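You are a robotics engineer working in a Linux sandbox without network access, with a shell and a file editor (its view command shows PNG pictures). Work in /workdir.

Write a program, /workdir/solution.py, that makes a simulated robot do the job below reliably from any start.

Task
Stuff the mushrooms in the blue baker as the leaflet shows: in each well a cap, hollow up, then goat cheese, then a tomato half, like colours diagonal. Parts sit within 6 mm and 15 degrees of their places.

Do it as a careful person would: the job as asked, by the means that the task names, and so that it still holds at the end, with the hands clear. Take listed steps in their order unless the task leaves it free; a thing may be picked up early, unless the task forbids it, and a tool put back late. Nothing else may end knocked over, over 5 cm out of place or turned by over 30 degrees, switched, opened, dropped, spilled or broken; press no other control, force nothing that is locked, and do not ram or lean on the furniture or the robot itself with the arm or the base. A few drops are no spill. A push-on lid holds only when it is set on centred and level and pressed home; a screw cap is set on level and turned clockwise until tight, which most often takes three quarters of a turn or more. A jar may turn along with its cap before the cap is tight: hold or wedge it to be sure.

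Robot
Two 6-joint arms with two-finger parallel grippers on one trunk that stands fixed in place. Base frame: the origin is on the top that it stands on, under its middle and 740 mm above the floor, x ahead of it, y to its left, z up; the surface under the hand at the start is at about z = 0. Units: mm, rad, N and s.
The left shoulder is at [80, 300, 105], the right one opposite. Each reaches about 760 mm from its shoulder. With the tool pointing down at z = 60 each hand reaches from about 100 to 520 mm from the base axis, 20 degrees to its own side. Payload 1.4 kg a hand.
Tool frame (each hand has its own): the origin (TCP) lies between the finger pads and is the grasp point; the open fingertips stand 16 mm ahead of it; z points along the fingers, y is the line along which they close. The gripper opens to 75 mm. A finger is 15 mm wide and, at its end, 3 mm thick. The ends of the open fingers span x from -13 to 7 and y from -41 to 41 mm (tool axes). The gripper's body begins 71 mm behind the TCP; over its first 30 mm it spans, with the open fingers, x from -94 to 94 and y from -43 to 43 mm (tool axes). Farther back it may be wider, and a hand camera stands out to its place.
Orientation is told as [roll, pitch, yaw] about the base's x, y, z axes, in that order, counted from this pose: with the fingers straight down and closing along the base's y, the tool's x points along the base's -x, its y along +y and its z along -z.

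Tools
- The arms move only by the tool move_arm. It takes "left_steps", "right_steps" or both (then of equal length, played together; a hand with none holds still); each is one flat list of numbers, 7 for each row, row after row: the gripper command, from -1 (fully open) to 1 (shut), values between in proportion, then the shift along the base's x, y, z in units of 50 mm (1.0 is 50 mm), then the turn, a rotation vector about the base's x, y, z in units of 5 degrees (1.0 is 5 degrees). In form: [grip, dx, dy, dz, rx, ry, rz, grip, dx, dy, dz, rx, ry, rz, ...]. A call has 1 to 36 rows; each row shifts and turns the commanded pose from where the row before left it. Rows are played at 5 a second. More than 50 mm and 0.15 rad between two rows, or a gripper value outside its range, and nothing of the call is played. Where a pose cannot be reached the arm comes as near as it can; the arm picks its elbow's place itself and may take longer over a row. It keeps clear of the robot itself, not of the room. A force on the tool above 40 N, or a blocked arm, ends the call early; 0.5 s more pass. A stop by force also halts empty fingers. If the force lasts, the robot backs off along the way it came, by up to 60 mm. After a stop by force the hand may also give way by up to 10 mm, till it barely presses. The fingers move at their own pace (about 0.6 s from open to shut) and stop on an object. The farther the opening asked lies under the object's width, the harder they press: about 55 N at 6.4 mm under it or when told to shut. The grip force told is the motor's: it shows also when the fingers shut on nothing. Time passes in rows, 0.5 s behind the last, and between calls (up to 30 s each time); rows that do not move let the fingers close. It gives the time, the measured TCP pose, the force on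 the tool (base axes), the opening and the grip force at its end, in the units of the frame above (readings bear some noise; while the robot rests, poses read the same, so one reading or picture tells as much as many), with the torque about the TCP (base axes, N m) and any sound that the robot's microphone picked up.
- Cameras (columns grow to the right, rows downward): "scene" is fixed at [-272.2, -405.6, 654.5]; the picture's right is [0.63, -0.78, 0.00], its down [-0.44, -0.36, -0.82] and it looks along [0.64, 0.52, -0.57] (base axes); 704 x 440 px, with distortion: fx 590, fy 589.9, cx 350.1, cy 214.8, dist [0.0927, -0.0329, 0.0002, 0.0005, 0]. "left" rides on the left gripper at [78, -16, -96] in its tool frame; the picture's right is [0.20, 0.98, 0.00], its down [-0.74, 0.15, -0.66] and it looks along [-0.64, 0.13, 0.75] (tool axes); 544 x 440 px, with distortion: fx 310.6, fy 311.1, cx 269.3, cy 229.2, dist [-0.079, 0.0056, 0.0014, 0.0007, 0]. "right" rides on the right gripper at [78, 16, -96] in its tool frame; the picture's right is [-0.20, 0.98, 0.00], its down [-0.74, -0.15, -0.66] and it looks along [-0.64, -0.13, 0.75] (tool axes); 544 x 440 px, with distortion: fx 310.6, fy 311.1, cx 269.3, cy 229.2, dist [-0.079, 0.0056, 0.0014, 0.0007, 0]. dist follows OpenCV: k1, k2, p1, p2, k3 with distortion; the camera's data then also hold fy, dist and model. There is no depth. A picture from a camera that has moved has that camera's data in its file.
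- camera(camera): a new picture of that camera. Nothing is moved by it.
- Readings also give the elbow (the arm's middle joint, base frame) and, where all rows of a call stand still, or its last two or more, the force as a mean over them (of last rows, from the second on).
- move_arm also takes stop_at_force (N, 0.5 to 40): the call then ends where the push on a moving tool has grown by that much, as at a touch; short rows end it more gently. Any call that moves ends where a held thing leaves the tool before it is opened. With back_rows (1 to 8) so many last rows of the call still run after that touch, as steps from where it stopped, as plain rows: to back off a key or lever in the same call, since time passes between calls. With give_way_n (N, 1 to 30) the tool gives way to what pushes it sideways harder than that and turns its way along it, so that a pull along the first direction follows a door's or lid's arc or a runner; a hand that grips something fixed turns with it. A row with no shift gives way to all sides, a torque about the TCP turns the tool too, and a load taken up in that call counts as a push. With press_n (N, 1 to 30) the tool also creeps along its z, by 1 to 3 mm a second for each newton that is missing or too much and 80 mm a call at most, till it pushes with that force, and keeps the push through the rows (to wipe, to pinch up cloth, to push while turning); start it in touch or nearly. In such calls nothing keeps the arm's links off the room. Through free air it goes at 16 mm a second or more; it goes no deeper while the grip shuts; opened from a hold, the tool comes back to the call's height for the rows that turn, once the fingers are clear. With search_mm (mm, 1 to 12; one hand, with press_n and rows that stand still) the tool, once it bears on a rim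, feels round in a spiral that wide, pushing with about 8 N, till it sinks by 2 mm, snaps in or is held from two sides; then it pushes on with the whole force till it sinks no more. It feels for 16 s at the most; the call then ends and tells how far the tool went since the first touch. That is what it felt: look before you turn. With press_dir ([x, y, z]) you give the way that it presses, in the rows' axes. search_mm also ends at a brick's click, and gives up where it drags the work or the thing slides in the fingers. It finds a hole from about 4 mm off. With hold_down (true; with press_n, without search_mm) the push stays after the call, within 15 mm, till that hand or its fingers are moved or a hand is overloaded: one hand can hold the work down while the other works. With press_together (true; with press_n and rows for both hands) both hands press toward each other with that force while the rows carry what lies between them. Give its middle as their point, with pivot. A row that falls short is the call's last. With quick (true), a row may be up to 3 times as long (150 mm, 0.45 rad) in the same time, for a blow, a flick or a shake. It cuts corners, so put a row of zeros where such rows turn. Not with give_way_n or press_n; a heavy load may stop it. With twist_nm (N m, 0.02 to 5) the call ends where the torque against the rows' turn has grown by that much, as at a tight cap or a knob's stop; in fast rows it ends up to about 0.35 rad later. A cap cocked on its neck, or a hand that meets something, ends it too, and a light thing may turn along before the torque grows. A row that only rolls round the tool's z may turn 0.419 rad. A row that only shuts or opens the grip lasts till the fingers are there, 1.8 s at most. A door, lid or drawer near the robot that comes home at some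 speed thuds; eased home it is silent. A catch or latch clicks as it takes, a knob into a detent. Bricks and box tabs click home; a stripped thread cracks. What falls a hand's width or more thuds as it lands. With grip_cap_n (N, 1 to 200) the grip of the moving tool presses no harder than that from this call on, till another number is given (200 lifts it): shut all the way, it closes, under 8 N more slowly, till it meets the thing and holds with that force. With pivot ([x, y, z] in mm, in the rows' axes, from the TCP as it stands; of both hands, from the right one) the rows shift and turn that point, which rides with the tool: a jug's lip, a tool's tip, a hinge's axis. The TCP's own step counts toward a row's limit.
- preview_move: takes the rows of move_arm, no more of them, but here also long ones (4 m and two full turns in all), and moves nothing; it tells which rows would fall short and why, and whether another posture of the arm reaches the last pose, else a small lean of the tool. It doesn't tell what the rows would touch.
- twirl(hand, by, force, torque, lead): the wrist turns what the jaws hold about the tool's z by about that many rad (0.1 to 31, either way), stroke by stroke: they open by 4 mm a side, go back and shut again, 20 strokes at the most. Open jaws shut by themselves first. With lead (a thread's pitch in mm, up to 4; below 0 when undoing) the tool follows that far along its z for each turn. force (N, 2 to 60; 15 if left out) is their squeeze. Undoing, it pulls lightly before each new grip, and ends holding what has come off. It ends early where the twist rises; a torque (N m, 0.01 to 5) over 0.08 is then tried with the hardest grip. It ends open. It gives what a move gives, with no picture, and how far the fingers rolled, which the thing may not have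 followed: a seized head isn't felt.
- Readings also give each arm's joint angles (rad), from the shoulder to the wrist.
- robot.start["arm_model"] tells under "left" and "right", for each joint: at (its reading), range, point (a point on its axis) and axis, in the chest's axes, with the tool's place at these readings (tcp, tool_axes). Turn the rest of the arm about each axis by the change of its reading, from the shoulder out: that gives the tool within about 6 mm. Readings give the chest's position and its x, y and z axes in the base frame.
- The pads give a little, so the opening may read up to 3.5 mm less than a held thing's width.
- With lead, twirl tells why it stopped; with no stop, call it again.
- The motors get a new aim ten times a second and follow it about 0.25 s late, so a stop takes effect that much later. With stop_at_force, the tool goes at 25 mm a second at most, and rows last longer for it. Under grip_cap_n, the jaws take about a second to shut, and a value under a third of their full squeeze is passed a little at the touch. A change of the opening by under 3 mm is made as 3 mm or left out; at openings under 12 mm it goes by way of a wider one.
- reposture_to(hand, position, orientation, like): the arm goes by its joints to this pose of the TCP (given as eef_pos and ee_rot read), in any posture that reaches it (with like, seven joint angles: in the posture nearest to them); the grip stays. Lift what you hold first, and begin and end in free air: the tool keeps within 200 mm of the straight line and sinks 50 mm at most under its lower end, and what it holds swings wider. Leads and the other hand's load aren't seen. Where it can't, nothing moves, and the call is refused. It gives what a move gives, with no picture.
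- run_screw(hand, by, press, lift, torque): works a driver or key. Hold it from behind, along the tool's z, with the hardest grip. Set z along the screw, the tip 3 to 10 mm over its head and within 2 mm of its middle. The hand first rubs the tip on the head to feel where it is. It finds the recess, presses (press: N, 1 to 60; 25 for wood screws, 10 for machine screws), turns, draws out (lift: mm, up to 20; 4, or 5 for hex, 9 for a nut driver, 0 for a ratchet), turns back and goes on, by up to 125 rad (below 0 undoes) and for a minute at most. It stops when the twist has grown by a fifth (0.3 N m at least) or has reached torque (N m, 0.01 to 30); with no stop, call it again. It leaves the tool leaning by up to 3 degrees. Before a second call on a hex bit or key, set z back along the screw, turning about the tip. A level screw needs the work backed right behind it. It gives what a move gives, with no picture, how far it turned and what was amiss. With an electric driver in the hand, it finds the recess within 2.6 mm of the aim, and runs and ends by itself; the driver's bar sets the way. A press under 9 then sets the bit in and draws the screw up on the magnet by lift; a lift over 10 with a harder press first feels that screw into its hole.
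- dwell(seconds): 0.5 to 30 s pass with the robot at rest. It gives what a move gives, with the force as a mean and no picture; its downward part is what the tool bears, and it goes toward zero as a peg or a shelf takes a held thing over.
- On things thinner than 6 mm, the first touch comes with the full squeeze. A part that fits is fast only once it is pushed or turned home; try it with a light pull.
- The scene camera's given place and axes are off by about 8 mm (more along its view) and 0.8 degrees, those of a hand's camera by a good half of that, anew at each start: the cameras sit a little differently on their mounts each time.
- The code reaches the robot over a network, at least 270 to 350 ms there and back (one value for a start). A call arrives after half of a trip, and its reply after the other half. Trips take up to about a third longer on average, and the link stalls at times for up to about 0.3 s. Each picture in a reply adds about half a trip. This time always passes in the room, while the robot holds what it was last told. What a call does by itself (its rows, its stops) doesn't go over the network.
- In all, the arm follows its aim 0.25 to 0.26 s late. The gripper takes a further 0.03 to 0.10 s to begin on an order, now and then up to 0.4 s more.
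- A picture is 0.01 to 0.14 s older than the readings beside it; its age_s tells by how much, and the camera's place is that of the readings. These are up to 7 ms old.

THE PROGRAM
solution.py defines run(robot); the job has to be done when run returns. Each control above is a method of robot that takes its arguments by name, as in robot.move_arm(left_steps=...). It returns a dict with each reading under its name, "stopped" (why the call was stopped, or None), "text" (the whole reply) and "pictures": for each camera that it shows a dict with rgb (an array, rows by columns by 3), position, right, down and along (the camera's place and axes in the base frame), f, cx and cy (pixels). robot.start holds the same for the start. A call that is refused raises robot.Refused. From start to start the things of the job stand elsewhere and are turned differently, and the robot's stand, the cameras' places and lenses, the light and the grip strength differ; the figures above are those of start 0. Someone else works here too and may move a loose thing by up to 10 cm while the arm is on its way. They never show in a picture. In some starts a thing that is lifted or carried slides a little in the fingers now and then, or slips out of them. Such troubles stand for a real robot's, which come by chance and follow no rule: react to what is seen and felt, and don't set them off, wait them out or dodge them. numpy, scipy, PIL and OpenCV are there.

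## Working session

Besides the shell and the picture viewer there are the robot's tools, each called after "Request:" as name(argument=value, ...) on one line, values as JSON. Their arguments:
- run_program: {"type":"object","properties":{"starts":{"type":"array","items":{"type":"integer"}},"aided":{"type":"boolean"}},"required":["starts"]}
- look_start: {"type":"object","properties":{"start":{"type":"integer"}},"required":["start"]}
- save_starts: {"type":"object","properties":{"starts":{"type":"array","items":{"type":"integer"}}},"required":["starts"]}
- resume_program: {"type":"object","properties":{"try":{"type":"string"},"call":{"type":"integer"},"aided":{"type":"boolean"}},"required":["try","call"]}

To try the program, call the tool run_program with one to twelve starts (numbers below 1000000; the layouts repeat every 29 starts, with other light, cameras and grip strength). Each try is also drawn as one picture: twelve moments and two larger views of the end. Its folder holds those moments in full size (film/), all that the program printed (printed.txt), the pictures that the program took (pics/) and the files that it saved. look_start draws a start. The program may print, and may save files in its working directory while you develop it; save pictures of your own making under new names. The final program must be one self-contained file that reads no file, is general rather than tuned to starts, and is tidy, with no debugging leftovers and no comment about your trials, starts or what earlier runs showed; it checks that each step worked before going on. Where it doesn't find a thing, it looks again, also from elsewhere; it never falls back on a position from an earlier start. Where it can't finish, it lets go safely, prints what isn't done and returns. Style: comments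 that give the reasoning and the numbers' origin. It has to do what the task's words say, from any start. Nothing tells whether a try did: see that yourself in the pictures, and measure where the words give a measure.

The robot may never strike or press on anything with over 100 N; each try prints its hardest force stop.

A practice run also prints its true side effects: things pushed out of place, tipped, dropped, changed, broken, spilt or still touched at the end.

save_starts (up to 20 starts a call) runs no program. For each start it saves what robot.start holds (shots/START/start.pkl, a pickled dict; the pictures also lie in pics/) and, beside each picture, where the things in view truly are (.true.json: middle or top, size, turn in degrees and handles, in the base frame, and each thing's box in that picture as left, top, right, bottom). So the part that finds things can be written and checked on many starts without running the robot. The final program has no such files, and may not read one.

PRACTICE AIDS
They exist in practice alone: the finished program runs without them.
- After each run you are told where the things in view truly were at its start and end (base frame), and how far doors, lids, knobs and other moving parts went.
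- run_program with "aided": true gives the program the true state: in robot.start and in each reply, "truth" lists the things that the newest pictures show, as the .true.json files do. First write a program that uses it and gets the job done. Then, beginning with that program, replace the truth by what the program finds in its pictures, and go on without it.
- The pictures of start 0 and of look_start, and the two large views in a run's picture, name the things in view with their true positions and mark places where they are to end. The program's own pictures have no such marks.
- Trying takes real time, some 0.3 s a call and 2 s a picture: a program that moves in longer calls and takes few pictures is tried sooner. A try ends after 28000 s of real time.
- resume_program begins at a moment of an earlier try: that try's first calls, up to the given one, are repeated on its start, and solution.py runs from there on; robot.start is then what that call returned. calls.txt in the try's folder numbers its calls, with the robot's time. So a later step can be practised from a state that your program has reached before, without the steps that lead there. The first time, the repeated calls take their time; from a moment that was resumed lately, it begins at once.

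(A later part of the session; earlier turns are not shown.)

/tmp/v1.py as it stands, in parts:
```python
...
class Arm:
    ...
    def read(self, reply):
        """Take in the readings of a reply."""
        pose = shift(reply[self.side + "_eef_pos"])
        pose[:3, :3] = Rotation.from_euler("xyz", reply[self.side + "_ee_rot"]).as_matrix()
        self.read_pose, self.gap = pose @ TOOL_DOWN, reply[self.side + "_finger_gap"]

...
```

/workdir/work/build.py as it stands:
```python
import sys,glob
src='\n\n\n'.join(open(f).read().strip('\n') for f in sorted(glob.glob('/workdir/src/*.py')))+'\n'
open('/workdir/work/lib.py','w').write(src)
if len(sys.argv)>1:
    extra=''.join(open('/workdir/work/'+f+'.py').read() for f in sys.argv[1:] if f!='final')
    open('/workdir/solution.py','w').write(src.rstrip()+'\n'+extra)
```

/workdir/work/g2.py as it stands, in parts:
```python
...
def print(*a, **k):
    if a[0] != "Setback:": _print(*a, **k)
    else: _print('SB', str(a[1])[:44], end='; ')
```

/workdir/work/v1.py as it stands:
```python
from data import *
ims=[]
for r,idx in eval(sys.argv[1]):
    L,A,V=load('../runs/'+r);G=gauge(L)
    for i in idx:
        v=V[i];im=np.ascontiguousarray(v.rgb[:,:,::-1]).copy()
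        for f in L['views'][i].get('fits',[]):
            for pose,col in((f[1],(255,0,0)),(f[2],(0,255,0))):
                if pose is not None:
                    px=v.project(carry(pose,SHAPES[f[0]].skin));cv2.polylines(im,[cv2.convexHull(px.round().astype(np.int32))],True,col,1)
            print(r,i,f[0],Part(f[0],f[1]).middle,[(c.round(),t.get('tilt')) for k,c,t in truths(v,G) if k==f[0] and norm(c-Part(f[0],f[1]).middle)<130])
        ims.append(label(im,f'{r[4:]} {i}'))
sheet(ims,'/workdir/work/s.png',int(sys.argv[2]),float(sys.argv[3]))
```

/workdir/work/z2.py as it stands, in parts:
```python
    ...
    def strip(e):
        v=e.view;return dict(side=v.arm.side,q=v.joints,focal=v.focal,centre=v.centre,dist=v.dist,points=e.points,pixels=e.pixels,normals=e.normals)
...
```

```bash
cd /workdir/work; export OMP_NUM_THREADS=1 OPENBLAS_NUM_THREADS=1; python3 v1.py "[('033_start113',[74,75]),('033_start115',[80,81,82,83]),('033_start116',[78,79,80,82]),('033_start112',[70,72])]" 4 0.8; grep -A12 "^RECOVER 338" ../runs/033_start115/notes.txt | cut -c1-120;  grep -A22 "^RECOVER 316" ../runs/033_start116/notes.txt | cut -c1-120
```

```text
033_start113 74 cheese [ 246.9 -228.6   10.3] [(array([ 175., -246.,   10.]), 0)]
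033_start113 75 cap [397.6 123.7  17.2] [(array([401.,  40.,  18.]), 0), (array([397., 123.,  18.]), 0), (array([318.,  34.,  18.]), 0), (array([314., 120.,  18.]), 0)]
033_start113 75 cheese [318.   35.6  30.9] [(array([319.,  35.,  31.]), 0), (array([314., 120.,  31.]), 0), (array([403.,  40.,  31.]), 0)]
033_start113 75 cap [317.8  34.3  18. ] [(array([401.,  40.,  18.]), 0), (array([397., 123.,  18.]), 0), (array([318.,  34.,  18.]), 0), (array([314., 120.,  18.]), 0)]
033_start113 75 cheese [401.9  39.9  31. ] [(array([319.,  35.,  31.]), 0), (array([314., 120.,  31.]), 0), (array([403.,  40.,  31.]), 0)]
033_start113 75 cap [401.   39.9  18.1] [(array([401.,  40.,  18.]), 0), (array([397., 123.,  18.]), 0), (array([318.,  34.,  18.]), 0), (array([314., 120.,  18.]), 0)]
033_start113 75 cheese [313.7 119.5  30. ] [(array([319.,  35.,  31.]), 0), (array([314., 120.,  31.]), 0), (array([403.,  40.,  31.]), 0)]
033_start113 75 cap [314.  119.8  17.1] [(array([401.,  40.,  18.]), 0), (array([397., 123.,  18.]), 0), (array([318.,  34.,  18.]), 0), (array([314., 120.,  18.]), 0)]
033_start115 80 cheese [177.1  16.3  15.5] [(array([283.,  36.,  31.]), 0), (array([175.,  15.,  14.]), 12)]
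033_start115 81 cheese [176.8   9.9  15.3] [(array([283.,  36.,  31.]), 0), (array([174.,  14.,  10.]), 0)]
033_start115 82 cheese [177.8   8.8  17.5] [(array([283.,  36.,  31.]), 0), (array([174.,  14.,  10.]), 0)]
033_start115 83 cap [368.8 121.6  18. ] [(array([369., 121.,  18.]), 0), (array([368.,  37.,  18.]), 0), (array([285., 121.,  18.]), 0), (array([283.,  36.,  18.]), 0)]
033_start115 83 cheese [285.4  37.2  31.9] [(array([370.,  39.,  31.]), 0), (array([283.,  36.,  31.]), 0), (array([174.,  14.,  10.]), 0), (array([285., 120.,  31.]), 0)]
033_start115 83 cap [284.4  35.7  19.1] [(array([369., 121.,  18.]), 0), (array([368.,  37.,  18.]), 0), (array([285., 121.,  18.]), 0), (array([283.,  36.,  18.]), 0)]
033_start115 83 cheese [369.4  37.6  31.2] [(array([370.,  39.,  31.]), 0), (array([283.,  36.,  31.]), 0), (array([285., 120.,  31.]), 0)]
033_start115 83 cap [369.   37.2  18.4] [(array([369., 121.,  18.]), 0), (array([368.,  37.,  18.]), 0), (array([285., 121.,  18.]), 0), (array([283.,  36.,  18.]), 0)]
033_start115 83 cheese [285.  121.2  31.6] [(array([370.,  39.,  31.]), 0), (array([283.,  36.,  31.]), 0), (array([285., 120.,  31.]), 0)]
033_start115 83 cap [285.  121.   18.7] [(array([369., 121.,  18.]), 0), (array([368.,  37.,  18.]), 0), (array([285., 121.,  18.]), 0), (array([283.,  36.,  18.]), 0)]
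033_start116 78 cheese [260.    7.6  20. ] [(array([256.,   8.,  22.]), 0)]
033_start116 79 cheese [258.2   6.3  17.9] [(array([257.,   8.,  17.]), 0)]
033_start116 80 cheese [258.6   5.8  17. ] [(array([278., -45.,  17.]), 0)]
033_start116 82 cheese [258.6   5.8  17. ] [(array([278., -45.,  17.]), 0)]
033_start112 70 cheese [342.  178.2  25. ] [(array([289., 135.,  35.]), 18), (array([370., 137.,  31.]), 0), (array([285., 221.,  31.]), 0)]
033_start112 72 cheese [291.6 137.2  39.9] [(array([289., 135.,  35.]), 18), (array([370., 137.,  31.]), 0), (array([285., 221.,  31.]), 0)]
RECOVER 338 the goat cheese wasn't seen where it lay
  fit v83 cap [ 0.4 -0.1  0.1] lean 2 z 5.3 gap 75.0
ACCEPT 342 True well 0 [ 0.4 -0.1  6. ]
  fit v83 cheese [-0.4 -0.5  0.2] lean 2 z 21.6 gap 75.0
  fit v83 cap [0.3 0.2 0. ] lean 1 z 6.8 gap 75.0
ACCEPT 342 True well 1 [-0.4 -0.5 21. ]
  fit v83 cheese [ 1.9  1.9 -0. ] lean 3 z 20.4 gap 75.0
  fit v83 cap [0.1 0.4 0.2] lean 1 z 6.0 gap 75.0
ACCEPT 342 True well 2 [ 1.9  1.9 21. ]
  fit v83 cheese [ 1.4 -0.6  0. ] lean 3 z 20.8 gap 75.0
  fit v83 cap [ 0.8 -0.1  0.1] lean 2 z 6.1 gap 75.0
ACCEPT 342 True well 3 [ 1.4 -0.6 21. ]
PICK 342 left cheese [178.   15.   16.2] lean 5 holds 17
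RECOVER 316 the goat cheese wasn't seen where it lay
  fit v81 cheese [-2.4 -1.5 -0.1] lean 3 z 19.5 gap 74.8
  fit v81 cap [-0.4  0.  -0. ] lean 0 z 5.3 gap 74.8
ACCEPT 320 True well 0 [-2.5 -1.4 21. ]
  fit v81 cheese [ 0.1 -0.4  0.1] lean 1 z 20.2 gap 74.8
  fit v81 cap [ 0.2 -0.3  0. ] lean 1 z 5.1 gap 74.8
ACCEPT 320 True well 1 [ 0.1 -0.4 21. ]
  fit v81 cheese [-1.1 -0.2 -0.1] lean 2 z 19.4 gap 74.8
  fit v81 cap [-0.1  0.1  0. ] lean 2 z 4.5 gap 74.8
ACCEPT 320 True well 2 [-1.1 -0.1 21. ]
  fit v81 cap [-0.5 -0.8  0.1] lean 1 z 5.7 gap 74.8
ACCEPT 320 True well 3 [-0.5 -0.8  6. ]
PICK 320 left cheese [258.6   5.8  18.2] lean 0 holds 17
  fit v82 cheese None gap 74.8
RECOVER 322 the goat cheese wasn't seen where it lay
  fit v83 cheese [-1.3 -1.4 -0.1] lean 3 z 20.1 gap 74.8
  fit v83 cap [ 0.6  0.2 -0.1] lean 2 z 5.4 gap 74.8
ACCEPT 324 True well 0 [-1.4 -1.4 21. ]
  fit v83 cheese [ 0.6 -0.6  0. ] lean 2 z 20.8 gap 74.8
  fit v83 cap [-0.1 -0.1  0.1] lean 1 z 6.0 gap 74.8
ACCEPT 324 True well 1 [ 0.6 -0.6 21. ]
  fit v83 cheese [-0.4 -0.3 -0.1] lean 1 z 20.2 gap 74.8
  fit v83 cap [ 0.  -0.   0.1] lean 2 z 5.1 gap 74.8
```

View /workdir/work/s.png

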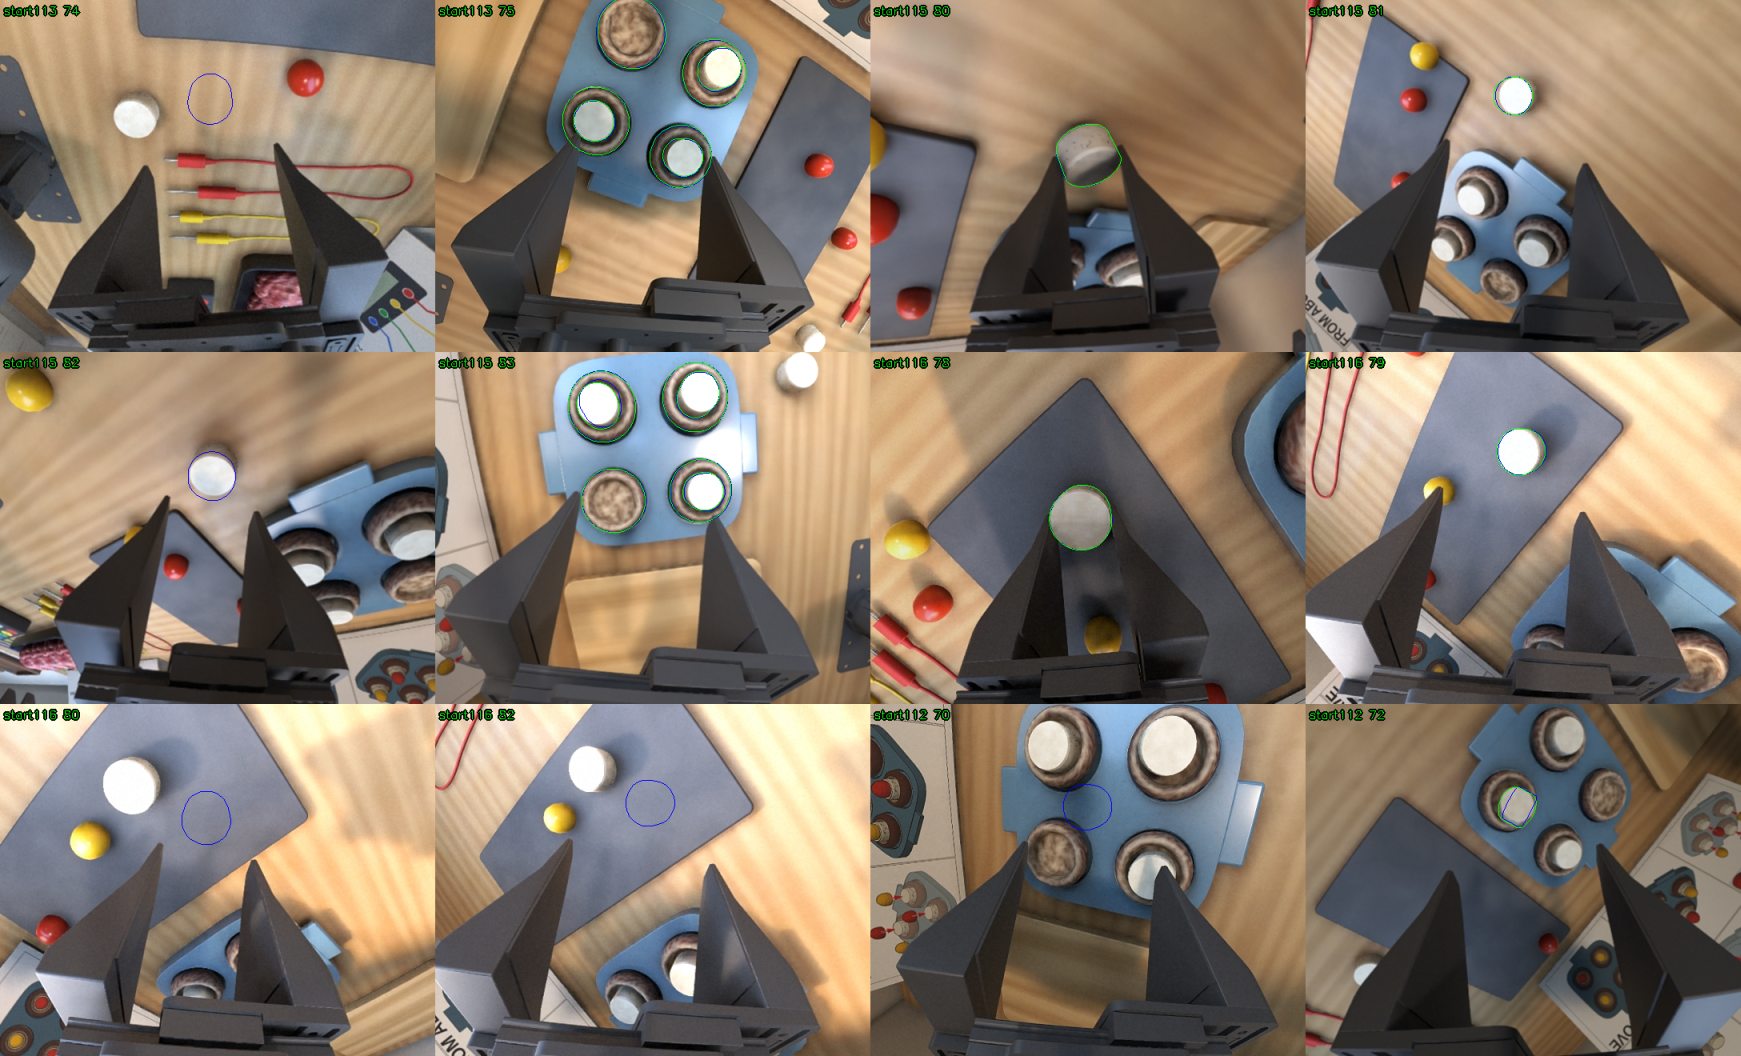

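```bash
cd /workdir; python3 work/build.py final; awk 'length>100' solution.py; python3 -m pyflakes solution.py 2>&1 | head; grep -n -i -E "trial|start [0-9]|debug|truth|earlier run" solution.py; cp solution.py work/final_v2.py; ls runs/033_start137
```

```text
python3.13: No module named pyflakes
369:        """How far the nearest joint is from its end, by the reading or in truth."""
calls.txt
film
film.png
log.pkl
notes.txt
pics
printed.txt
solution.py
```

Request:
run_program(starts=[117,118,119,120,122,123,124,125,126,127,128,129])

```text
start 117: the program ran to its end; ended at 738 s after 492 calls; force stops 0; side effects: none; picture: runs/034_start117/film.png
truly, at the start (base frame, mm): blue mushroom baker middle [354.0, 116.0, 8.0], turned -86.0 degrees; mushroom cap middle [204.0, 231.0, 12.0], turned 24.0 degrees; goat cheese round middle [385.0, -237.0, 10.0], turned -178.0 degrees; red tomato half middle [94.0, -109.0, 11.0], turned -74.0 degrees; mushroom cap middle [167.0, 48.0, 12.0], turned 127.0 degrees; goat cheese round middle [468.0, -225.0, 10.0], turned -149.0 degrees; yellow tomato half middle [367.0, -42.0, 18.0], turned -168.0 degrees; mushroom cap middle [193.0, 325.0, 12.0], turned 136.0 degrees; goat cheese round middle [111.0, -53.0, 10.0], turned 59.0 degrees; yellow tomato half middle [424.0, -104.0, 18.0], turned -18.0 degrees; mushroom cap middle [380.0, 281.0, 24.0], turned -139.0 degrees; goat cheese round middle [241.0, -196.0, 14.0], turned 74.0 degrees; red tomato half middle [472.0, -58.0, 18.0], turned -168.0 degrees; red probe lead middle [377.0, -309.0, 2.0]; small maple board middle [338.0, 324.0, 6.0], turned -86.0 degrees; yellow probe lead middle [377.0, -389.0, 2.0]
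truly, at the end (base frame, mm): blue mushroom baker middle [354.0, 116.0, 8.0], turned -86.0 degrees; mushroom cap middle [315.0, 72.0, 18.0], turned 28.0 degrees; goat cheese round middle [309.0, 156.0, 31.0], turned 157.0 degrees; red tomato half middle [393.0, 161.0, 52.0], turned 4.0 degrees; mushroom cap middle [400.0, 77.0, 18.0], turned -161.0 degrees; goat cheese round middle [398.0, 76.0, 31.0], turned -167.0 degrees; yellow tomato half middle [401.0, 76.0, 52.0], turned -166.0 degrees; mushroom cap middle [308.0, 154.0, 18.0], turned 111.0 degrees; goat cheese round middle [316.0, 71.0, 31.0], turned 94.0 degrees; yellow tomato half middle [309.0, 156.0, 52.0], turned 2.0 degrees; mushroom cap middle [393.0, 161.0, 18.0], turned -150.0 degrees; goat cheese round middle [393.0, 162.0, 31.0], turned 139.0 degrees; red tomato half middle [316.0, 71.0, 52.0], turned -134.0 degrees; yellow plug middle [231.0, -370.0, 6.0], turned 90.0 degrees; red probe middle [247.0, -330.0, 6.0], turned 90.0 degrees; yellow probe middle [247.0, -410.0, 6.0], turned 90.0 degrees
Setback: the goat cheese wasn't seen where it lay
All four mushrooms are stuffed.

start 118: the program ran to its end; ended at 771 s after 515 calls; force stops 0; side effects: none; picture: runs/034_start118/film.png
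truly, at the start (base frame, mm): blue mushroom baker middle [354.0, 73.0, 8.0], turned -89.0 degrees; mushroom cap middle [314.0, 426.0, 12.0], turned -153.0 degrees; goat cheese round middle [466.0, -196.0, 15.0], turned -100.0 degrees; red tomato half middle [208.0, -118.0, 18.0], turned 2.0 degrees; mushroom cap middle [351.0, 209.0, 24.0], turned -2.0 degrees; goat cheese round middle [310.0, -247.0, 10.0], turned -175.0 degrees; yellow tomato half middle [137.0, 25.0, 11.0], turned 78.0 degrees; mushroom cap middle [221.0, 406.0, 12.0], turned -167.0 degrees; goat cheese round middle [116.0, -99.0, 10.0], turned 165.0 degrees; yellow tomato half middle [302.0, -115.0, 18.0], turned -83.0 degrees; mushroom cap middle [211.0, 141.0, 12.0], turned -135.0 degrees; goat cheese round middle [367.0, -136.0, 17.0], turned -87.0 degrees; red tomato half middle [276.0, -60.0, 18.0], turned -85.0 degrees; red probe lead middle [377.0, -309.0, 2.0]; small maple board middle [330.0, 288.0, 6.0], turned -90.0 degrees; yellow probe lead middle [377.0, -389.0, 2.0]
truly, at the end (base frame, mm): blue mushroom baker middle [354.0, 73.0, 8.0], turned -89.0 degrees; mushroom cap middle [313.0, 30.0, 18.0], turned 119.0 degrees; goat cheese round middle [399.0, 35.0, 31.0], turned 108.0 degrees; red tomato half middle [395.0, 116.0, 52.0], turned 40.0 degrees; mushroom cap middle [312.0, 114.0, 18.0], turned -8.0 degrees; goat cheese round middle [395.0, 115.0, 31.0], turned -113.0 degrees; yellow tomato half middle [397.0, 33.0, 52.0], turned 125.0 degrees; mushroom cap middle [397.0, 32.0, 18.0], turned 81.0 degrees; goat cheese round middle [311.0, 114.0, 31.0], turned -149.0 degrees; yellow tomato half middle [312.0, 114.0, 52.0], turned -74.0 degrees; mushroom cap middle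 [395.0, 116.0, 18.0], turned -97.0 degrees; goat cheese round middle [312.0, 31.0, 31.0], turned 95.0 degrees; red tomato half middle [313.0, 29.0, 52.0], turned -68.0 degrees; yellow plug middle [231.0, -370.0, 6.0], turned 90.0 degrees; red probe middle [247.0, -330.0, 6.0], turned 90.0 degrees; yellow probe middle [247.0, -410.0, 6.0], turned 90.0 degrees
All four mushrooms are stuffed.

start 119: the program ran to its end; ended at 729 s after 494 calls; force stops 0; side effects: none; picture: runs/034_start119/film.png
truly, at the start (base frame, mm): blue mushroom baker middle [325.0, 69.0, 8.0], turned -90.0 degrees; mushroom cap middle [341.0, 428.0, 12.0], turned -125.0 degrees; goat cheese round middle [348.0, -131.0, 17.0], turned -109.0 degrees; red tomato half middle [124.0, 83.0, 11.0], turned -14.0 degrees; mushroom cap middle [451.0, 395.0, 12.0], turned -58.0 degrees; goat cheese round middle [477.0, -264.0, 10.0], turned 102.0 degrees; yellow tomato half middle [205.0, -118.0, 18.0], turned -78.0 degrees; mushroom cap middle [178.0, 230.0, 12.0], turned 6.0 degrees; goat cheese round middle [386.0, -203.0, 10.0], turned 5.0 degrees; yellow tomato half middle [146.0, 12.0, 11.0], turned 161.0 degrees; mushroom cap middle [328.0, 232.0, 24.0], turned 90.0 degrees; goat cheese round middle [146.0, -157.0, 10.0], turned 26.0 degrees; red tomato half middle [266.0, -159.0, 18.0], turned 126.0 degrees; red probe lead middle [377.0, -309.0, 2.0]; small maple board middle [333.0, 281.0, 6.0], turned -89.0 degrees; yellow probe lead middle [377.0, -389.0, 2.0]
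truly, at the end (base frame, mm): blue mushroom baker middle [325.0, 69.0, 8.0], turned -90.0 degrees; mushroom cap middle [368.0, 29.0, 18.0], turned 124.0 degrees; goat cheese round middle [284.0, 28.0, 31.0], turned -108.0 degrees; red tomato half middle [368.0, 112.0, 52.0], turned 30.0 degrees; mushroom cap middle [283.0, 27.0, 18.0], turned -125.0 degrees; goat cheese round middle [367.0, 111.0, 31.0], turned 147.0 degrees; yellow tomato half middle [369.0, 28.0, 52.0], turned -54.0 degrees; mushroom cap middle [367.0, 111.0, 18.0], turned 37.0 degrees; goat cheese round middle [369.0, 29.0, 31.0], turned 36.0 degrees; yellow tomato half middle [283.0, 111.0, 52.0], turned -169.0 degrees; mushroom cap middle [283.0, 109.0, 18.0], turned 83.0 degrees; goat cheese round middle [282.0, 110.0, 31.0], turned 56.0 degrees; red tomato half middle [282.0, 26.0, 52.0], turned 104.0 degrees; red probe middle [247.0, -330.0, 6.0], turned 90.0 degrees; yellow plug middle [231.0, -370.0, 6.0], turned 90.0 degrees; yellow probe middle [247.0, -410.0, 6.0], turned 90.0 degrees
All four mushrooms are stuffed.

start 120: the program ran to its end; ended at 727 s after 511 calls; force stops 0; side effects: none; picture: runs/034_start120/film.png
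truly, at the start (base frame, mm): blue mushroom baker middle [331.0, 112.0, 8.0], turned -94.0 degrees; mushroom cap middle [417.0, 398.0, 24.0], turned 67.0 degrees; goat cheese round middle [84.0, -41.0, 10.0], turned -24.0 degrees; red tomato half middle [119.0, 64.0, 11.0], turned -41.0 degrees; mushroom cap middle [438.0, 201.0, 15.0], turned -65.0 degrees; goat cheese round middle [181.0, -240.0, 10.0], turned 126.0 degrees; yellow tomato half middle [238.0, -95.0, 18.0], turned 106.0 degrees; mushroom cap middle [289.0, 395.0, 24.0], turned 109.0 degrees; goat cheese round middle [447.0, -231.0, 10.0], turned 167.0 degrees; yellow tomato half middle [465.0, -166.0, 14.0], turned -151.0 degrees; mushroom cap middle [184.0, 326.0, 12.0], turned -172.0 degrees; goat cheese round middle [94.0, 121.0, 10.0], turned 140.0 degrees; red tomato half middle [139.0, -105.0, 11.0], turned -34.0 degrees; small maple board middle [345.0, 319.0, 6.0], turned -94.0 degrees; red probe lead middle [377.0, -309.0, 2.0]; yellow probe lead middle [377.0, -389.0, 2.0]
truly, at the end (base frame, mm): blue mushroom baker middle [331.0, 112.0, 8.0], turned -94.0 degrees; mushroom cap middle [291.0, 156.0, 18.0], turned 3.0 degrees; goat cheese round middle [371.0, 66.0, 31.0], turned 47.0 degrees; red tomato half middle [287.0, 72.0, 52.0], turned -15.0 degrees; mushroom cap middle [376.0, 151.0, 18.0], turned -85.0 degrees; goat cheese round middle [376.0, 151.0, 31.0], turned -13.0 degrees; yellow tomato half middle [371.0, 66.0, 52.0], turned 139.0 degrees; mushroom cap middle [369.0, 66.0, 18.0], turned -92.0 degrees; goat cheese round middle [293.0, 157.0, 31.0], turned -151.0 degrees; yellow tomato half middle [291.0, 156.0, 52.0], turned -79.0 degrees; mushroom cap middle [287.0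, 72.0, 18.0], turned -175.0 degrees; goat cheese round middle [287.0, 72.0, 31.0], turned 173.0 degrees; red tomato half middle [376.0, 151.0, 52.0], turned 22.0 degrees; yellow plug middle [231.0, -370.0, 6.0], turned 90.0 degrees; red probe middle [247.0, -330.0, 6.0], turned 90.0 degrees; yellow probe middle [247.0, -410.0, 6.0], turned 90.0 degrees
Setback: the mushroom cap wasn't seen where it lay
All four mushrooms are stuffed.

start 122: the program ran to its end; ended at 774 s after 532 calls; force stops 0; side effects: none; picture: runs/034_start122/film.png
truly, at the start (base frame, mm): blue mushroom baker middle [342.0, 183.0, 8.0], turned -90.0 degrees; goat cheese round middle [185.0, 54.0, 16.0], turned -148.0 degrees; red tomato half middle [322.0, 34.0, 18.0], turned -89.0 degrees; mushroom cap middle [432.0, 514.0, 12.0], turned 137.0 degrees; goat cheese round middle [464.0, 22.0, 17.0], turned -92.0 degrees; yellow tomato half middle [375.0, -123.0, 11.0], turned -161.0 degrees; mushroom cap middle [214.0, 425.0, 24.0], turned -72.0 degrees; goat cheese round middle [283.0, -55.0, 17.0], turned 110.0 degrees; yellow tomato half middle [104.0, -17.0, 11.0], turned -116.0 degrees; mushroom cap middle [171.0, 166.0, 12.0], turned 90.0 degrees; goat cheese round middle [427.0, -146.0, 10.0], turned 170.0 degrees; red tomato half middle [407.0, -11.0, 18.0], turned -34.0 degrees; yellow probe lead middle [377.0, -289.0, 2.0]; red-tied lamb shank middle [393.0, -387.0, 32.0], turned 0.0 degrees; red probe lead middle [377.0, -209.0, 2.0]; small maple board middle [314.0, 404.0, 6.0], turned -79.0 degrees
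truly, at the end (base frame, mm): blue mushroom baker middle [342.0, 183.0, 8.0], turned -90.0 degrees; mushroom cap middle [384.0, 224.0, 18.0], turned -26.0 degrees; goat cheese round middle [384.0, 139.0, 31.0], turned -85.0 degrees; red tomato half middle [299.0, 140.0, 52.0], turned -67.0 degrees; mushroom cap middle [383.0, 140.0, 18.0], turned 62.0 degrees; goat cheese round middle [385.0, 223.0, 31.0], turned -58.0 degrees; yellow tomato half middle [301.0, 225.0, 52.0], turned -136.0 degrees; mushroom cap middle [301.0, 226.0, 18.0], turned -60.0 degrees; goat cheese round middle [299.0, 139.0, 31.0], turned 141.0 degrees; yellow tomato half middle [385.0, 138.0, 52.0], turned -42.0 degrees; mushroom cap middle [299.0, 141.0, 18.0], turned 127.0 degrees; goat cheese round middle [302.0, 225.0, 31.0], turned -92.0 degrees; red tomato half middle [385.0, 225.0, 52.0], turned -14.0 degrees; yellow probe middle [247.0, -310.0, 6.0], turned 90.0 degrees; small maple board middle [314.0, 404.0, 6.0], turned -79.0 degrees; red-tied lamb shank middle [393.0, -387.0, 32.0], turned 0.0 degrees
Setback: the goat cheese sits askew
All four mushrooms are stuffed.

start 123: the program ran to its end; ended at 735 s after 513 calls; force stops 0; side effects: none; picture: runs/034_start123/film.png
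truly, at the start (base frame, mm): blue mushroom baker middle [362.0, 197.0, 8.0], turned -90.0 degrees; mushroom cap middle [394.0, 486.0, 24.0], turned 102.0 degrees; goat cheese round middle [200.0, 113.0, 10.0], turned 21.0 degrees; red tomato half middle [132.0, -67.0, 11.0], turned 94.0 degrees; mushroom cap middle [362.0, 306.0, 24.0], turned 94.0 degrees; goat cheese round middle [393.0, 30.0, 17.0], turned 169.0 degrees; yellow tomato half middle [381.0, -49.0, 18.0], turned -172.0 degrees; goat cheese round middle [384.0, -143.0, 10.0], turned 23.0 degrees; yellow tomato half middle [234.0, -51.0, 18.0], turned -73.0 degrees; mushroom cap middle [271.0, 290.0, 17.0], turned 106.0 degrees; goat cheese round middle [312.0, -149.0, 10.0], turned 24.0 degrees; red tomato half middle [472.0, -20.0, 18.0], turned 83.0 degrees; yellow probe lead middle [377.0, -289.0, 2.0]; red-tied lamb shank middle [393.0, -387.0, 32.0], turned 0.0 degrees; red probe lead middle [377.0, -209.0, 2.0]; small maple board middle [362.0, 405.0, 6.0], turned -90.0 degrees
truly, at the end (base frame, mm): blue mushroom baker middle [362.0, 197.0, 8.0], turned -90.0 degrees; mushroom cap middle [404.0, 155.0, 18.0], turned 86.0 degrees; goat cheese round middle [319.0, 155.0, 31.0], turned 43.0 degrees; red tomato half middle [320.0, 154.0, 52.0], turned 101.0 degrees; mushroom cap middle [405.0, 238.0, 18.0], turned 93.0 degrees; goat cheese round middle [404.0, 155.0, 31.0], turned -161.0 degrees; yellow tomato half middle [404.0, 154.0, 52.0], turned -150.0 degrees; mushroom cap middle [320.0, 239.0, 18.0], turned -84.0 degrees; goat cheese round middle [404.0, 238.0, 31.0], turned 97.0 degrees; yellow tomato half middle [320.0, 240.0, 52.0], turned -28.0 degrees; mushroom cap middle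 [320.0, 154.0, 18.0], turned 100.0 degrees; goat cheese round middle [321.0, 239.0, 31.0], turned 61.0 degrees; red tomato half middle [404.0, 240.0, 52.0], turned 120.0 degrees; yellow probe middle [247.0, -310.0, 6.0], turned 90.0 degrees; red-tied lamb shank middle [393.0, -387.0, 32.0], turned 0.0 degrees; yellow plug middle [231.0, -270.0, 6.0], turned 90.0 degrees
All four mushrooms are stuffed.

start 124: the program ran to its end; ended at 729 s after 507 calls; force stops 0; side effects: none; picture: runs/034_start124/film.png
truly, at the start (base frame, mm): blue mushroom baker middle [334.0, 214.0, 8.0], turned -90.0 degrees; mushroom cap middle [380.0, 576.0, 12.0], turned 4.0 degrees; goat cheese round middle [337.0, 82.0, 17.0], turned -170.0 degrees; red tomato half middle [161.0, 149.0, 11.0], turned 105.0 degrees; mushroom cap middle [182.0, 278.0, 12.0], turned -3.0 degrees; goat cheese round middle [254.0, 39.0, 17.0], turned -165.0 degrees; yellow tomato half middle [395.0, -84.0, 11.0], turned 76.0 degrees; mushroom cap middle [173.0, 423.0, 13.0], turned -88.0 degrees; goat cheese round middle [233.0, -31.0, 17.0], turned -70.0 degrees; yellow tomato half middle [165.0, 58.0, 11.0], turned -156.0 degrees; mushroom cap middle [437.0, 282.0, 17.0], turned -71.0 degrees; goat cheese round middle [427.0, 91.0, 17.0], turned 86.0 degrees; red tomato half middle [347.0, -33.0, 18.0], turned 65.0 degrees; red-tied lamb shank middle [393.0, -337.0, 32.0], turned 0.0 degrees; yellow probe lead middle [377.0, -239.0, 2.0]; yellow-tied lamb shank middle [393.0, -405.0, 32.0], turned 0.0 degrees
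truly, at the end (base frame, mm): blue mushroom baker middle [334.0, 214.0, 8.0], turned -90.0 degrees; mushroom cap middle [292.0, 256.0, 18.0], turned -47.0 degrees; goat cheese round middle [377.0, 175.0, 31.0], turned -148.0 degrees; red tomato half middle [292.0, 171.0, 52.0], turned 105.0 degrees; mushroom cap middle [292.0, 172.0, 18.0], turned -3.0 degrees; goat cheese round middle [291.0, 173.0, 31.0], turned -150.0 degrees; yellow tomato half middle [291.0, 257.0, 52.0], turned 143.0 degrees; mushroom cap middle [378.0, 172.0, 18.0], turned -121.0 degrees; goat cheese round middle [291.0, 256.0, 31.0], turned -25.0 degrees; yellow tomato half middle [375.0, 174.0, 52.0], turned 162.0 degrees; mushroom cap middle [376.0, 256.0, 18.0], turned -55.0 degrees; goat cheese round middle [377.0, 255.0, 31.0], turned 118.0 degrees; red tomato half middle [374.0, 256.0, 52.0], turned 133.0 degrees; oven thermometer middle [232.0, -440.0, 16.0], turned -90.0 degrees; small maple board middle [309.0, 432.0, 6.0], turned -88.0 degrees; red-tied lamb shank middle [393.0, -337.0, 32.0], turned 0.0 degrees
Setback: the yellow tomato half wasn't seen where it lay
Setback: the yellow tomato half wasn't seen where it lay
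All four mushrooms are stuffed.

start 125: the program ran to its end; ended at 786 s after 543 calls; force stops 0; side effects: none; picture: runs/034_start125/film.png
truly, at the start (base frame, mm): blue mushroom baker middle [338.0, 182.0, 8.0], turned -90.0 degrees; mushroom cap middle [367.0, 469.0, 24.0], turned -26.0 degrees; goat cheese round middle [194.0, 156.0, 10.0], turned 7.0 degrees; red tomato half middle [293.0, -155.0, 11.0], turned -21.0 degrees; mushroom cap middle [456.0, 228.0, 17.0], turned -83.0 degrees; goat cheese round middle [226.0, -42.0, 17.0], turned -89.0 degrees; yellow tomato half middle [79.0, 72.0, 11.0], turned 126.0 degrees; goat cheese round middle [309.0, 44.0, 17.0], turned 143.0 degrees; yellow tomato half middle [190.0, 19.0, 15.0], turned 38.0 degrees; mushroom cap middle [182.0, 375.0, 12.0], turned -117.0 degrees; goat cheese round middle [408.0, 22.0, 17.0], turned -154.0 degrees; red tomato half middle [126.0, 193.0, 11.0], turned 47.0 degrees; yellow probe lead middle [377.0, -289.0, 2.0]; red-tied lamb shank middle [393.0, -387.0, 32.0], turned 0.0 degrees; red probe lead middle [377.0, -209.0, 2.0]; small maple board middle [325.0, 385.0, 6.0], turned -89.0 degrees
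truly, at the end (base frame, mm): blue mushroom baker middle [338.0, 182.0, 8.0], turned -90.0 degrees; mushroom cap middle [378.0, 225.0, 18.0], turned -25.0 degrees; goat cheese round middle [297.0, 222.0, 31.0], turned 31.0 degrees; red tomato half middle [379.0, 225.0, 52.0], turned 23.0 degrees; mushroom cap middle [296.0, 141.0, 18.0], turned -122.0 degrees; goat cheese round middle [379.0, 226.0, 31.0], turned -44.0 degrees; yellow tomato half middle [296.0, 222.0, 52.0], turned -130.0 degrees; mushroom cap middle [380.0, 141.0, 18.0], turned 37.0 degrees; goat cheese round middle [298.0, 141.0, 31.0], turned 158.0 degrees; yellow tomato half middle [380.0, 141.0, 52.0], turned 52.0 degrees; mushroom cap middle [297.0, 223.0, 18.0], turned -125.0 degrees; goat cheese round middle [381.0, 143.0, 31.0], turned -139.0 degrees; red tomato half middle [298.0, 140.0, 52.0], turned 113.0 degrees; yellow probe middle [247.0, -310.0, 6.0], turned 90.0 degrees; small maple board middle [325.0, 385.0, 6.0], turned -89.0 degrees; red-tied lamb shank middle [393.0, -387.0, 32.0], turned 0.0 degrees
Setback: the yellow tomato half sits askew
All four mushrooms are stuffed.

start 126: the program ran to its end; ended at 768 s after 508 calls; force stops 0; side effects: none; picture: runs/034_start126/film.png
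truly, at the start (base frame, mm): blue mushroom baker middle [333.0, 74.0, 8.0], turned -85.0 degrees; mushroom cap middle [400.0, 378.0, 24.0], turned -93.0 degrees; goat cheese round middle [452.0, -58.0, 17.0], turned -100.0 degrees; red tomato half middle [121.0, -39.0, 11.0], turned -45.0 degrees; mushroom cap middle [197.0, 356.0, 12.0], turned 132.0 degrees; goat cheese round middle [381.0, -253.0, 10.0], turned 176.0 degrees; yellow tomato half middle [183.0, 111.0, 11.0], turned -12.0 degrees; mushroom cap middle [160.0, 183.0, 12.0], turned 153.0 degrees; goat cheese round middle [63.0, -101.0, 10.0], turned 9.0 degrees; yellow tomato half middle [543.0, -197.0, 11.0], turned 25.0 degrees; mushroom cap middle [341.0, 196.0, 18.0], turned -162.0 degrees; goat cheese round middle [218.0, -68.0, 17.0], turned -138.0 degrees; red tomato half middle [309.0, -97.0, 18.0], turned -155.0 degrees; red probe lead middle [377.0, -309.0, 2.0]; small maple board middle [340.0, 299.0, 6.0], turned -95.0 degrees; yellow probe lead middle [377.0, -389.0, 2.0]
truly, at the end (base frame, mm): blue mushroom baker middle [333.0, 74.0, 8.0], turned -85.0 degrees; mushroom cap middle [373.0, 119.0, 18.0], turned 40.0 degrees; goat cheese round middle [294.0, 29.0, 31.0], turned -66.0 degrees; red tomato half middle [296.0, 29.0, 52.0], turned -119.0 degrees; mushroom cap middle [379.0, 37.0, 18.0], turned 25.0 degrees; goat cheese round middle [370.0, 119.0, 31.0], turned -83.0 degrees; yellow tomato half middle [288.0, 112.0, 52.0], turned 8.0 degrees; mushroom cap middle [294.0, 28.0, 18.0], turned 135.0 degrees; goat cheese round middle [380.0, 37.0, 31.0], turned 60.0 degrees; yellow tomato half middle [379.0, 37.0, 52.0], turned 57.0 degrees; mushroom cap middle [289.0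, 111.0, 18.0], turned -139.0 degrees; goat cheese round middle [288.0, 111.0, 31.0], turned -119.0 degrees; red tomato half middle [369.0, 120.0, 52.0], turned -131.0 degrees; red probe middle [247.0, -330.0, 6.0], turned 90.0 degrees; yellow plug middle [231.0, -370.0, 6.0], turned 90.0 degrees; yellow probe middle [247.0, -410.0, 6.0], turned 90.0 degrees
Setback: the red tomato half wasn't seen where it lay
Setback: the red tomato half wasn't seen where it lay
All four mushrooms are stuffed.

start 127: the program ran to its end; ended at 892 s after 587 calls; force stops 0; side effects: none; picture: runs/034_start127/film.png
truly, at the start (base frame, mm): blue mushroom baker middle [338.0, 134.0, 8.0], turned -90.0 degrees; mushroom cap middle [198.0, 142.0, 12.0], turned 31.0 degrees; goat cheese round middle [358.0, -208.0, 10.0], turned -44.0 degrees; red tomato half middle [205.0, -131.0, 18.0], turned 136.0 degrees; mushroom cap middle [407.0, 327.0, 24.0], turned -49.0 degrees; goat cheese round middle [459.0, -59.0, 17.0], turned -15.0 degrees; yellow tomato half middle [144.0, 53.0, 11.0], turned -39.0 degrees; mushroom cap middle [457.0, 443.0, 15.0], turned 38.0 degrees; goat cheese round middle [182.0, -186.0, 10.0], turned 6.0 degrees; yellow tomato half middle [219.0, -7.0, 18.0], turned -172.0 degrees; mushroom cap middle [302.0, 19.0, 19.0], turned 23.0 degrees; goat cheese round middle [469.0, -116.0, 17.0], turned -120.0 degrees; red tomato half middle [68.0, 92.0, 11.0], turned 11.0 degrees; red probe lead middle [377.0, -259.0, 2.0]; yellow probe lead middle [377.0, -339.0, 2.0]; small maple board middle [313.0, 384.0, 6.0], turned -108.0 degrees
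truly, at the end (base frame, mm): blue mushroom baker middle [338.0, 134.0, 8.0], turned -90.0 degrees; mushroom cap middle [295.0, 177.0, 18.0], turned 70.0 degrees; goat cheese round middle [295.0, 174.0, 31.0], turned -132.0 degrees; red tomato half middle [294.0, 90.0, 52.0], turned 165.0 degrees; mushroom cap middle [380.0, 91.0, 18.0], turned -101.0 degrees; goat cheese round middle [295.0, 90.0, 31.0], turned 23.0 degrees; yellow tomato half middle [379.0, 91.0, 52.0], turned -2.0 degrees; mushroom cap middle [380.0, 176.0, 18.0], turned -15.0 degrees; goat cheese round middle [380.0, 176.0, 31.0], turned 85.0 degrees; yellow tomato half middle [297.0, 175.0, 52.0], turned -126.0 degrees; mushroom cap middle [295.0, 90.0, 18.0], turned 25.0 degrees; goat cheese round middle [380.0, 91.0, 31.0], turned -96.0 degrees; red tomato half middle [380.0, 175.0, 52.0], turned 111.0 degrees; yellow probe middle [247.0, -360.0, 6.0], turned 90.0 degrees; yellow plug middle [231.0, -320.0, 6.0], turned 90.0 degrees; small maple board middle [313.0, 384.0, 6.0], turned -108.0 degrees
All four mushrooms are stuffed.

start 128: the program ran to its end; ended at 758 s after 504 calls; force stops 0; side effects: none; picture: runs/034_start128/film.png
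truly, at the start (base frame, mm): blue mushroom baker middle [294.0, 181.0, 8.0], turned -83.0 degrees; mushroom cap middle [183.0, 450.0, 12.0], turned -19.0 degrees; goat cheese round middle [463.0, -140.0, 10.0], turned -61.0 degrees; red tomato half middle [221.0, 15.0, 18.0], turned 130.0 degrees; mushroom cap middle [171.0, 218.0, 16.0], turned -97.0 degrees; goat cheese round middle [306.0, -71.0, 17.0], turned 96.0 degrees; yellow tomato half middle [395.0, 15.0, 18.0], turned 155.0 degrees; mushroom cap middle [273.0, 354.0, 24.0], turned -32.0 degrees; goat cheese round middle [92.0, 40.0, 10.0], turned 132.0 degrees; yellow tomato half middle [399.0, -135.0, 11.0], turned -13.0 degrees; mushroom cap middle [177.0, 355.0, 12.0], turned -101.0 degrees; goat cheese round middle [98.0, -96.0, 10.0], turned -13.0 degrees; red tomato half middle [243.0, -117.0, 11.0], turned 163.0 degrees; yellow probe lead middle [327.0, -289.0, 2.0]; red-tied lamb shank middle [343.0, -387.0, 32.0], turned 0.0 degrees; small maple board middle [320.0, 397.0, 6.0], turned -93.0 degrees
truly, at the end (base frame, mm): blue mushroom baker middle [294.0, 181.0, 8.0], turned -83.0 degrees; mushroom cap middle [258.0, 134.0, 18.0], turned 41.0 degrees; goat cheese round middle [247.0, 218.0, 31.0], turned 30.0 degrees; red tomato half middle [257.0, 133.0, 52.0], turned 159.0 degrees; mushroom cap middle [247.0, 217.0, 18.0], turned -74.0 degrees; goat cheese round middle [342.0, 145.0, 31.0], turned 111.0 degrees; yellow tomato half middle [341.0, 146.0, 52.0], turned 170.0 degrees; mushroom cap middle [330.0, 228.0, 18.0], turned -48.0 degrees; goat cheese round middle [258.0, 134.0, 31.0], turned -131.0 degrees; yellow tomato half middle [247.0, 218.0, 52.0], turned 17.0 degrees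; mushroom cap middle [342.0, 144.0, 18.0], turned -92.0 degrees; goat cheese round middle [330.0, 228.0, 31.0], turned 46.0 degrees; red tomato half middle [331.0, 229.0, 52.0], turned -108.0 degrees; red-tied lamb shank middle [343.0, -387.0, 32.0], turned 0.0 degrees; small maple board middle [321.0, 396.0, 6.0], turned -93.0 degrees; yellow probe middle [197.0, -310.0, 6.0], turned 90.0 degrees
All four mushrooms are stuffed.

start 129: the program ran to its end; ended at 697 s after 470 calls; force stops 0; side effects: none; picture: runs/034_start129/film.png
truly, at the start (base frame, mm): blue mushroom baker middle [330.0, 230.0, 8.0], turned -90.0 degrees; mushroom cap middle [181.0, 420.0, 12.0], turned -129.0 degrees; goat cheese round middle [170.0, 30.0, 14.0], turned 118.0 degrees; red tomato half middle [252.0, -20.0, 18.0], turned 27.0 degrees; mushroom cap middle [163.0, 134.0, 12.0], turned -115.0 degrees; goat cheese round middle [381.0, 105.0, 17.0], turned 24.0 degrees; yellow tomato half middle [85.0, -11.0, 11.0], turned 12.0 degrees; mushroom cap middle [451.0, 186.0, 17.0], turned 145.0 degrees; goat cheese round middle [440.0, 91.0, 17.0], turned -102.0 degrees; yellow tomato half middle [424.0, -57.0, 11.0], turned -96.0 degrees; mushroom cap middle [184.0, 275.0, 12.0], turned 115.0 degrees; goat cheese round middle [308.0, -90.0, 10.0], turned 31.0 degrees; red tomato half middle [500.0, -43.0, 11.0], turned -87.0 degrees; red-tied lamb shank middle [393.0, -337.0, 32.0], turned 0.0 degrees; yellow probe lead middle [377.0, -239.0, 2.0]; yellow-tied lamb shank middle [393.0, -405.0, 32.0], turned 0.0 degrees
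truly, at the end (base frame, mm): blue mushroom baker middle [330.0, 230.0, 8.0], turned -90.0 degrees; mushroom cap middle [289.0, 188.0, 18.0], turned 15.0 degrees; goat cheese round middle [288.0, 189.0, 31.0], turned 127.0 degrees; red tomato half middle [289.0, 187.0, 52.0], turned 57.0 degrees; mushroom cap middle [372.0, 271.0, 18.0], turned -70.0 degrees; goat cheese round middle [375.0, 186.0, 31.0], turned 54.0 degrees; yellow tomato half middle [290.0, 272.0, 52.0], turned 108.0 degrees; mushroom cap middle [373.0, 188.0, 18.0], turned 122.0 degrees; goat cheese round middle [372.0, 273.0, 31.0], turned -57.0 degrees; yellow tomato half middle [373.0, 188.0, 52.0], turned -67.0 degrees; mushroom cap middle [289.0, 272.0, 18.0], turned 138.0 degrees; goat cheese round middle [289.0, 273.0, 31.0], turned 92.0 degrees; red tomato half middle [371.0, 271.0, 52.0], turned 161.0 degrees; oven thermometer middle [232.0, -440.0, 16.0], turned -90.0 degrees; red-tied lamb shank middle [393.0, -337.0, 32.0], turned 0.0 degrees; yellow-tied lamb shank middle [393.0, -405.0, 32.0], turned 0.0 degrees
All four mushrooms are stuffed.
```

```bash
cd /workdir/work; cat > judge.py <<'E'
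import numpy as np,sys
def judge(txt):
    for line in txt.strip().split('\n'):
        s,rest=line.split(':');v=np.array(rest.split(),float);b=v[:2];a=np.radians(v[2]+90);P=v[3:].reshape(12,2)
        R=np.array([[np.cos(a),-np.sin(a)],[np.sin(a),np.cos(a)]]);L=(P-b)@R
        miss=np.linalg.norm(abs(L)-42,axis=1);q=[tuple(x) for x in np.sign(L).astype(int)]
        full=all(len({q[i] for i in range(k,12,3)})==4 for k in range(3))
        col=[q[i][0]*q[i][1] for i in (2,5,8,11)]==[1,-1,-1,1]
        st=max(np.linalg.norm(P[i]-P[j]) for i in range(12) for j in range(12) if q[i]==q[j] and i%3==j%3+1)
        print(s,'worst miss %.1f'%miss.max(),'worst on layer below %.1f'%st,'all wells',full,'colours',col)
judge(sys.stdin.read())
E
python3 judge.py <<'E'
117: 354 116 -86 315 72 309 156 393 161 400 77 398 76 401 76 308 154 316 71 309 156 393 161 393 162 316 71
118: 354 73 -89 313 30 399 35 395 116 312 114 395 115 397 33 397 32 311 114 312 114 395 116 312 31 313 29
119: 325 69 -90 368 29 284 28 368 112 283 27 367 111 369 28 367 111 369 29 283 111 283 109 282 110 282 26
120: 331 112 -94 291 156 371 66 287 72 376 151 376 151 371 66 369 66 293 157 291 156 287 72 287 72 376 151
122: 342 183 -90 384 224 384 139 299 140 383 140 385 223 301 225 301 226 299 139 385 138 299 141 302 225 385 225
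123: 362 197 -90 404 155 319 155 320 154 405 238 404 155 404 154 320 239 404 238 320 240 320 154 321 239 404 240
124: 334 214 -90 292 256 377 175 292 171 292 172 291 173 291 257 378 172 291 256 375 174 376 256 377 255 374 256
125: 338 182 -90 378 225 297 222 379 225 296 141 379 226 296 222 380 141 298 141 380 141 297 223 381 143 298 140
126: 333 74 -85 373 119 294 29 296 29 379 37 370 119 288 112 294 28 380 37 379 37 289 111 288 111 369 120
127: 338 134 -90 295 177 295 174 294 90 380 91 295 90 379 91 380 176 380 176 297 175 295 90 380 91 380 175
128: 294 181 -83 258 134 247 218 257 133 247 217 342 145 341 146 330 228 258 134 247 218 342 144 330 228 331 229
129: 330 230 -90 289 188 288 189 289 187 372 271 375 186 290 272 373 188 372 273 373 188 289 272 289 273 371 271
E
```

```text
117 worst miss 2.4 worst on layer below 3.0 all wells True colours True
118 worst miss 4.0 worst on layer below 3.6 all wells True colours True
119 worst miss 2.8 worst on layer below 2.8 all wells True colours True
120 worst miss 1.6 worst on layer below 2.2 all wells True colours True
122 worst miss 3.2 worst on layer below 2.0 all wells True colours True
123 worst miss 1.4 worst on layer below 2.0 all wells True colours True
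124 worst miss 3.2 worst on layer below 3.2 all wells True colours True
125 worst miss 3.2 worst on layer below 2.2 all wells True colours True
126 worst miss 2.2 worst on layer below 3.0 all wells True colours True
127 worst miss 2.8 worst on layer below 3.0 all wells True colours True
128 worst miss 1.6 worst on layer below 1.4 all wells True colours True
129 worst miss 3.6 worst on layer below 2.8 all wells True colours True
```

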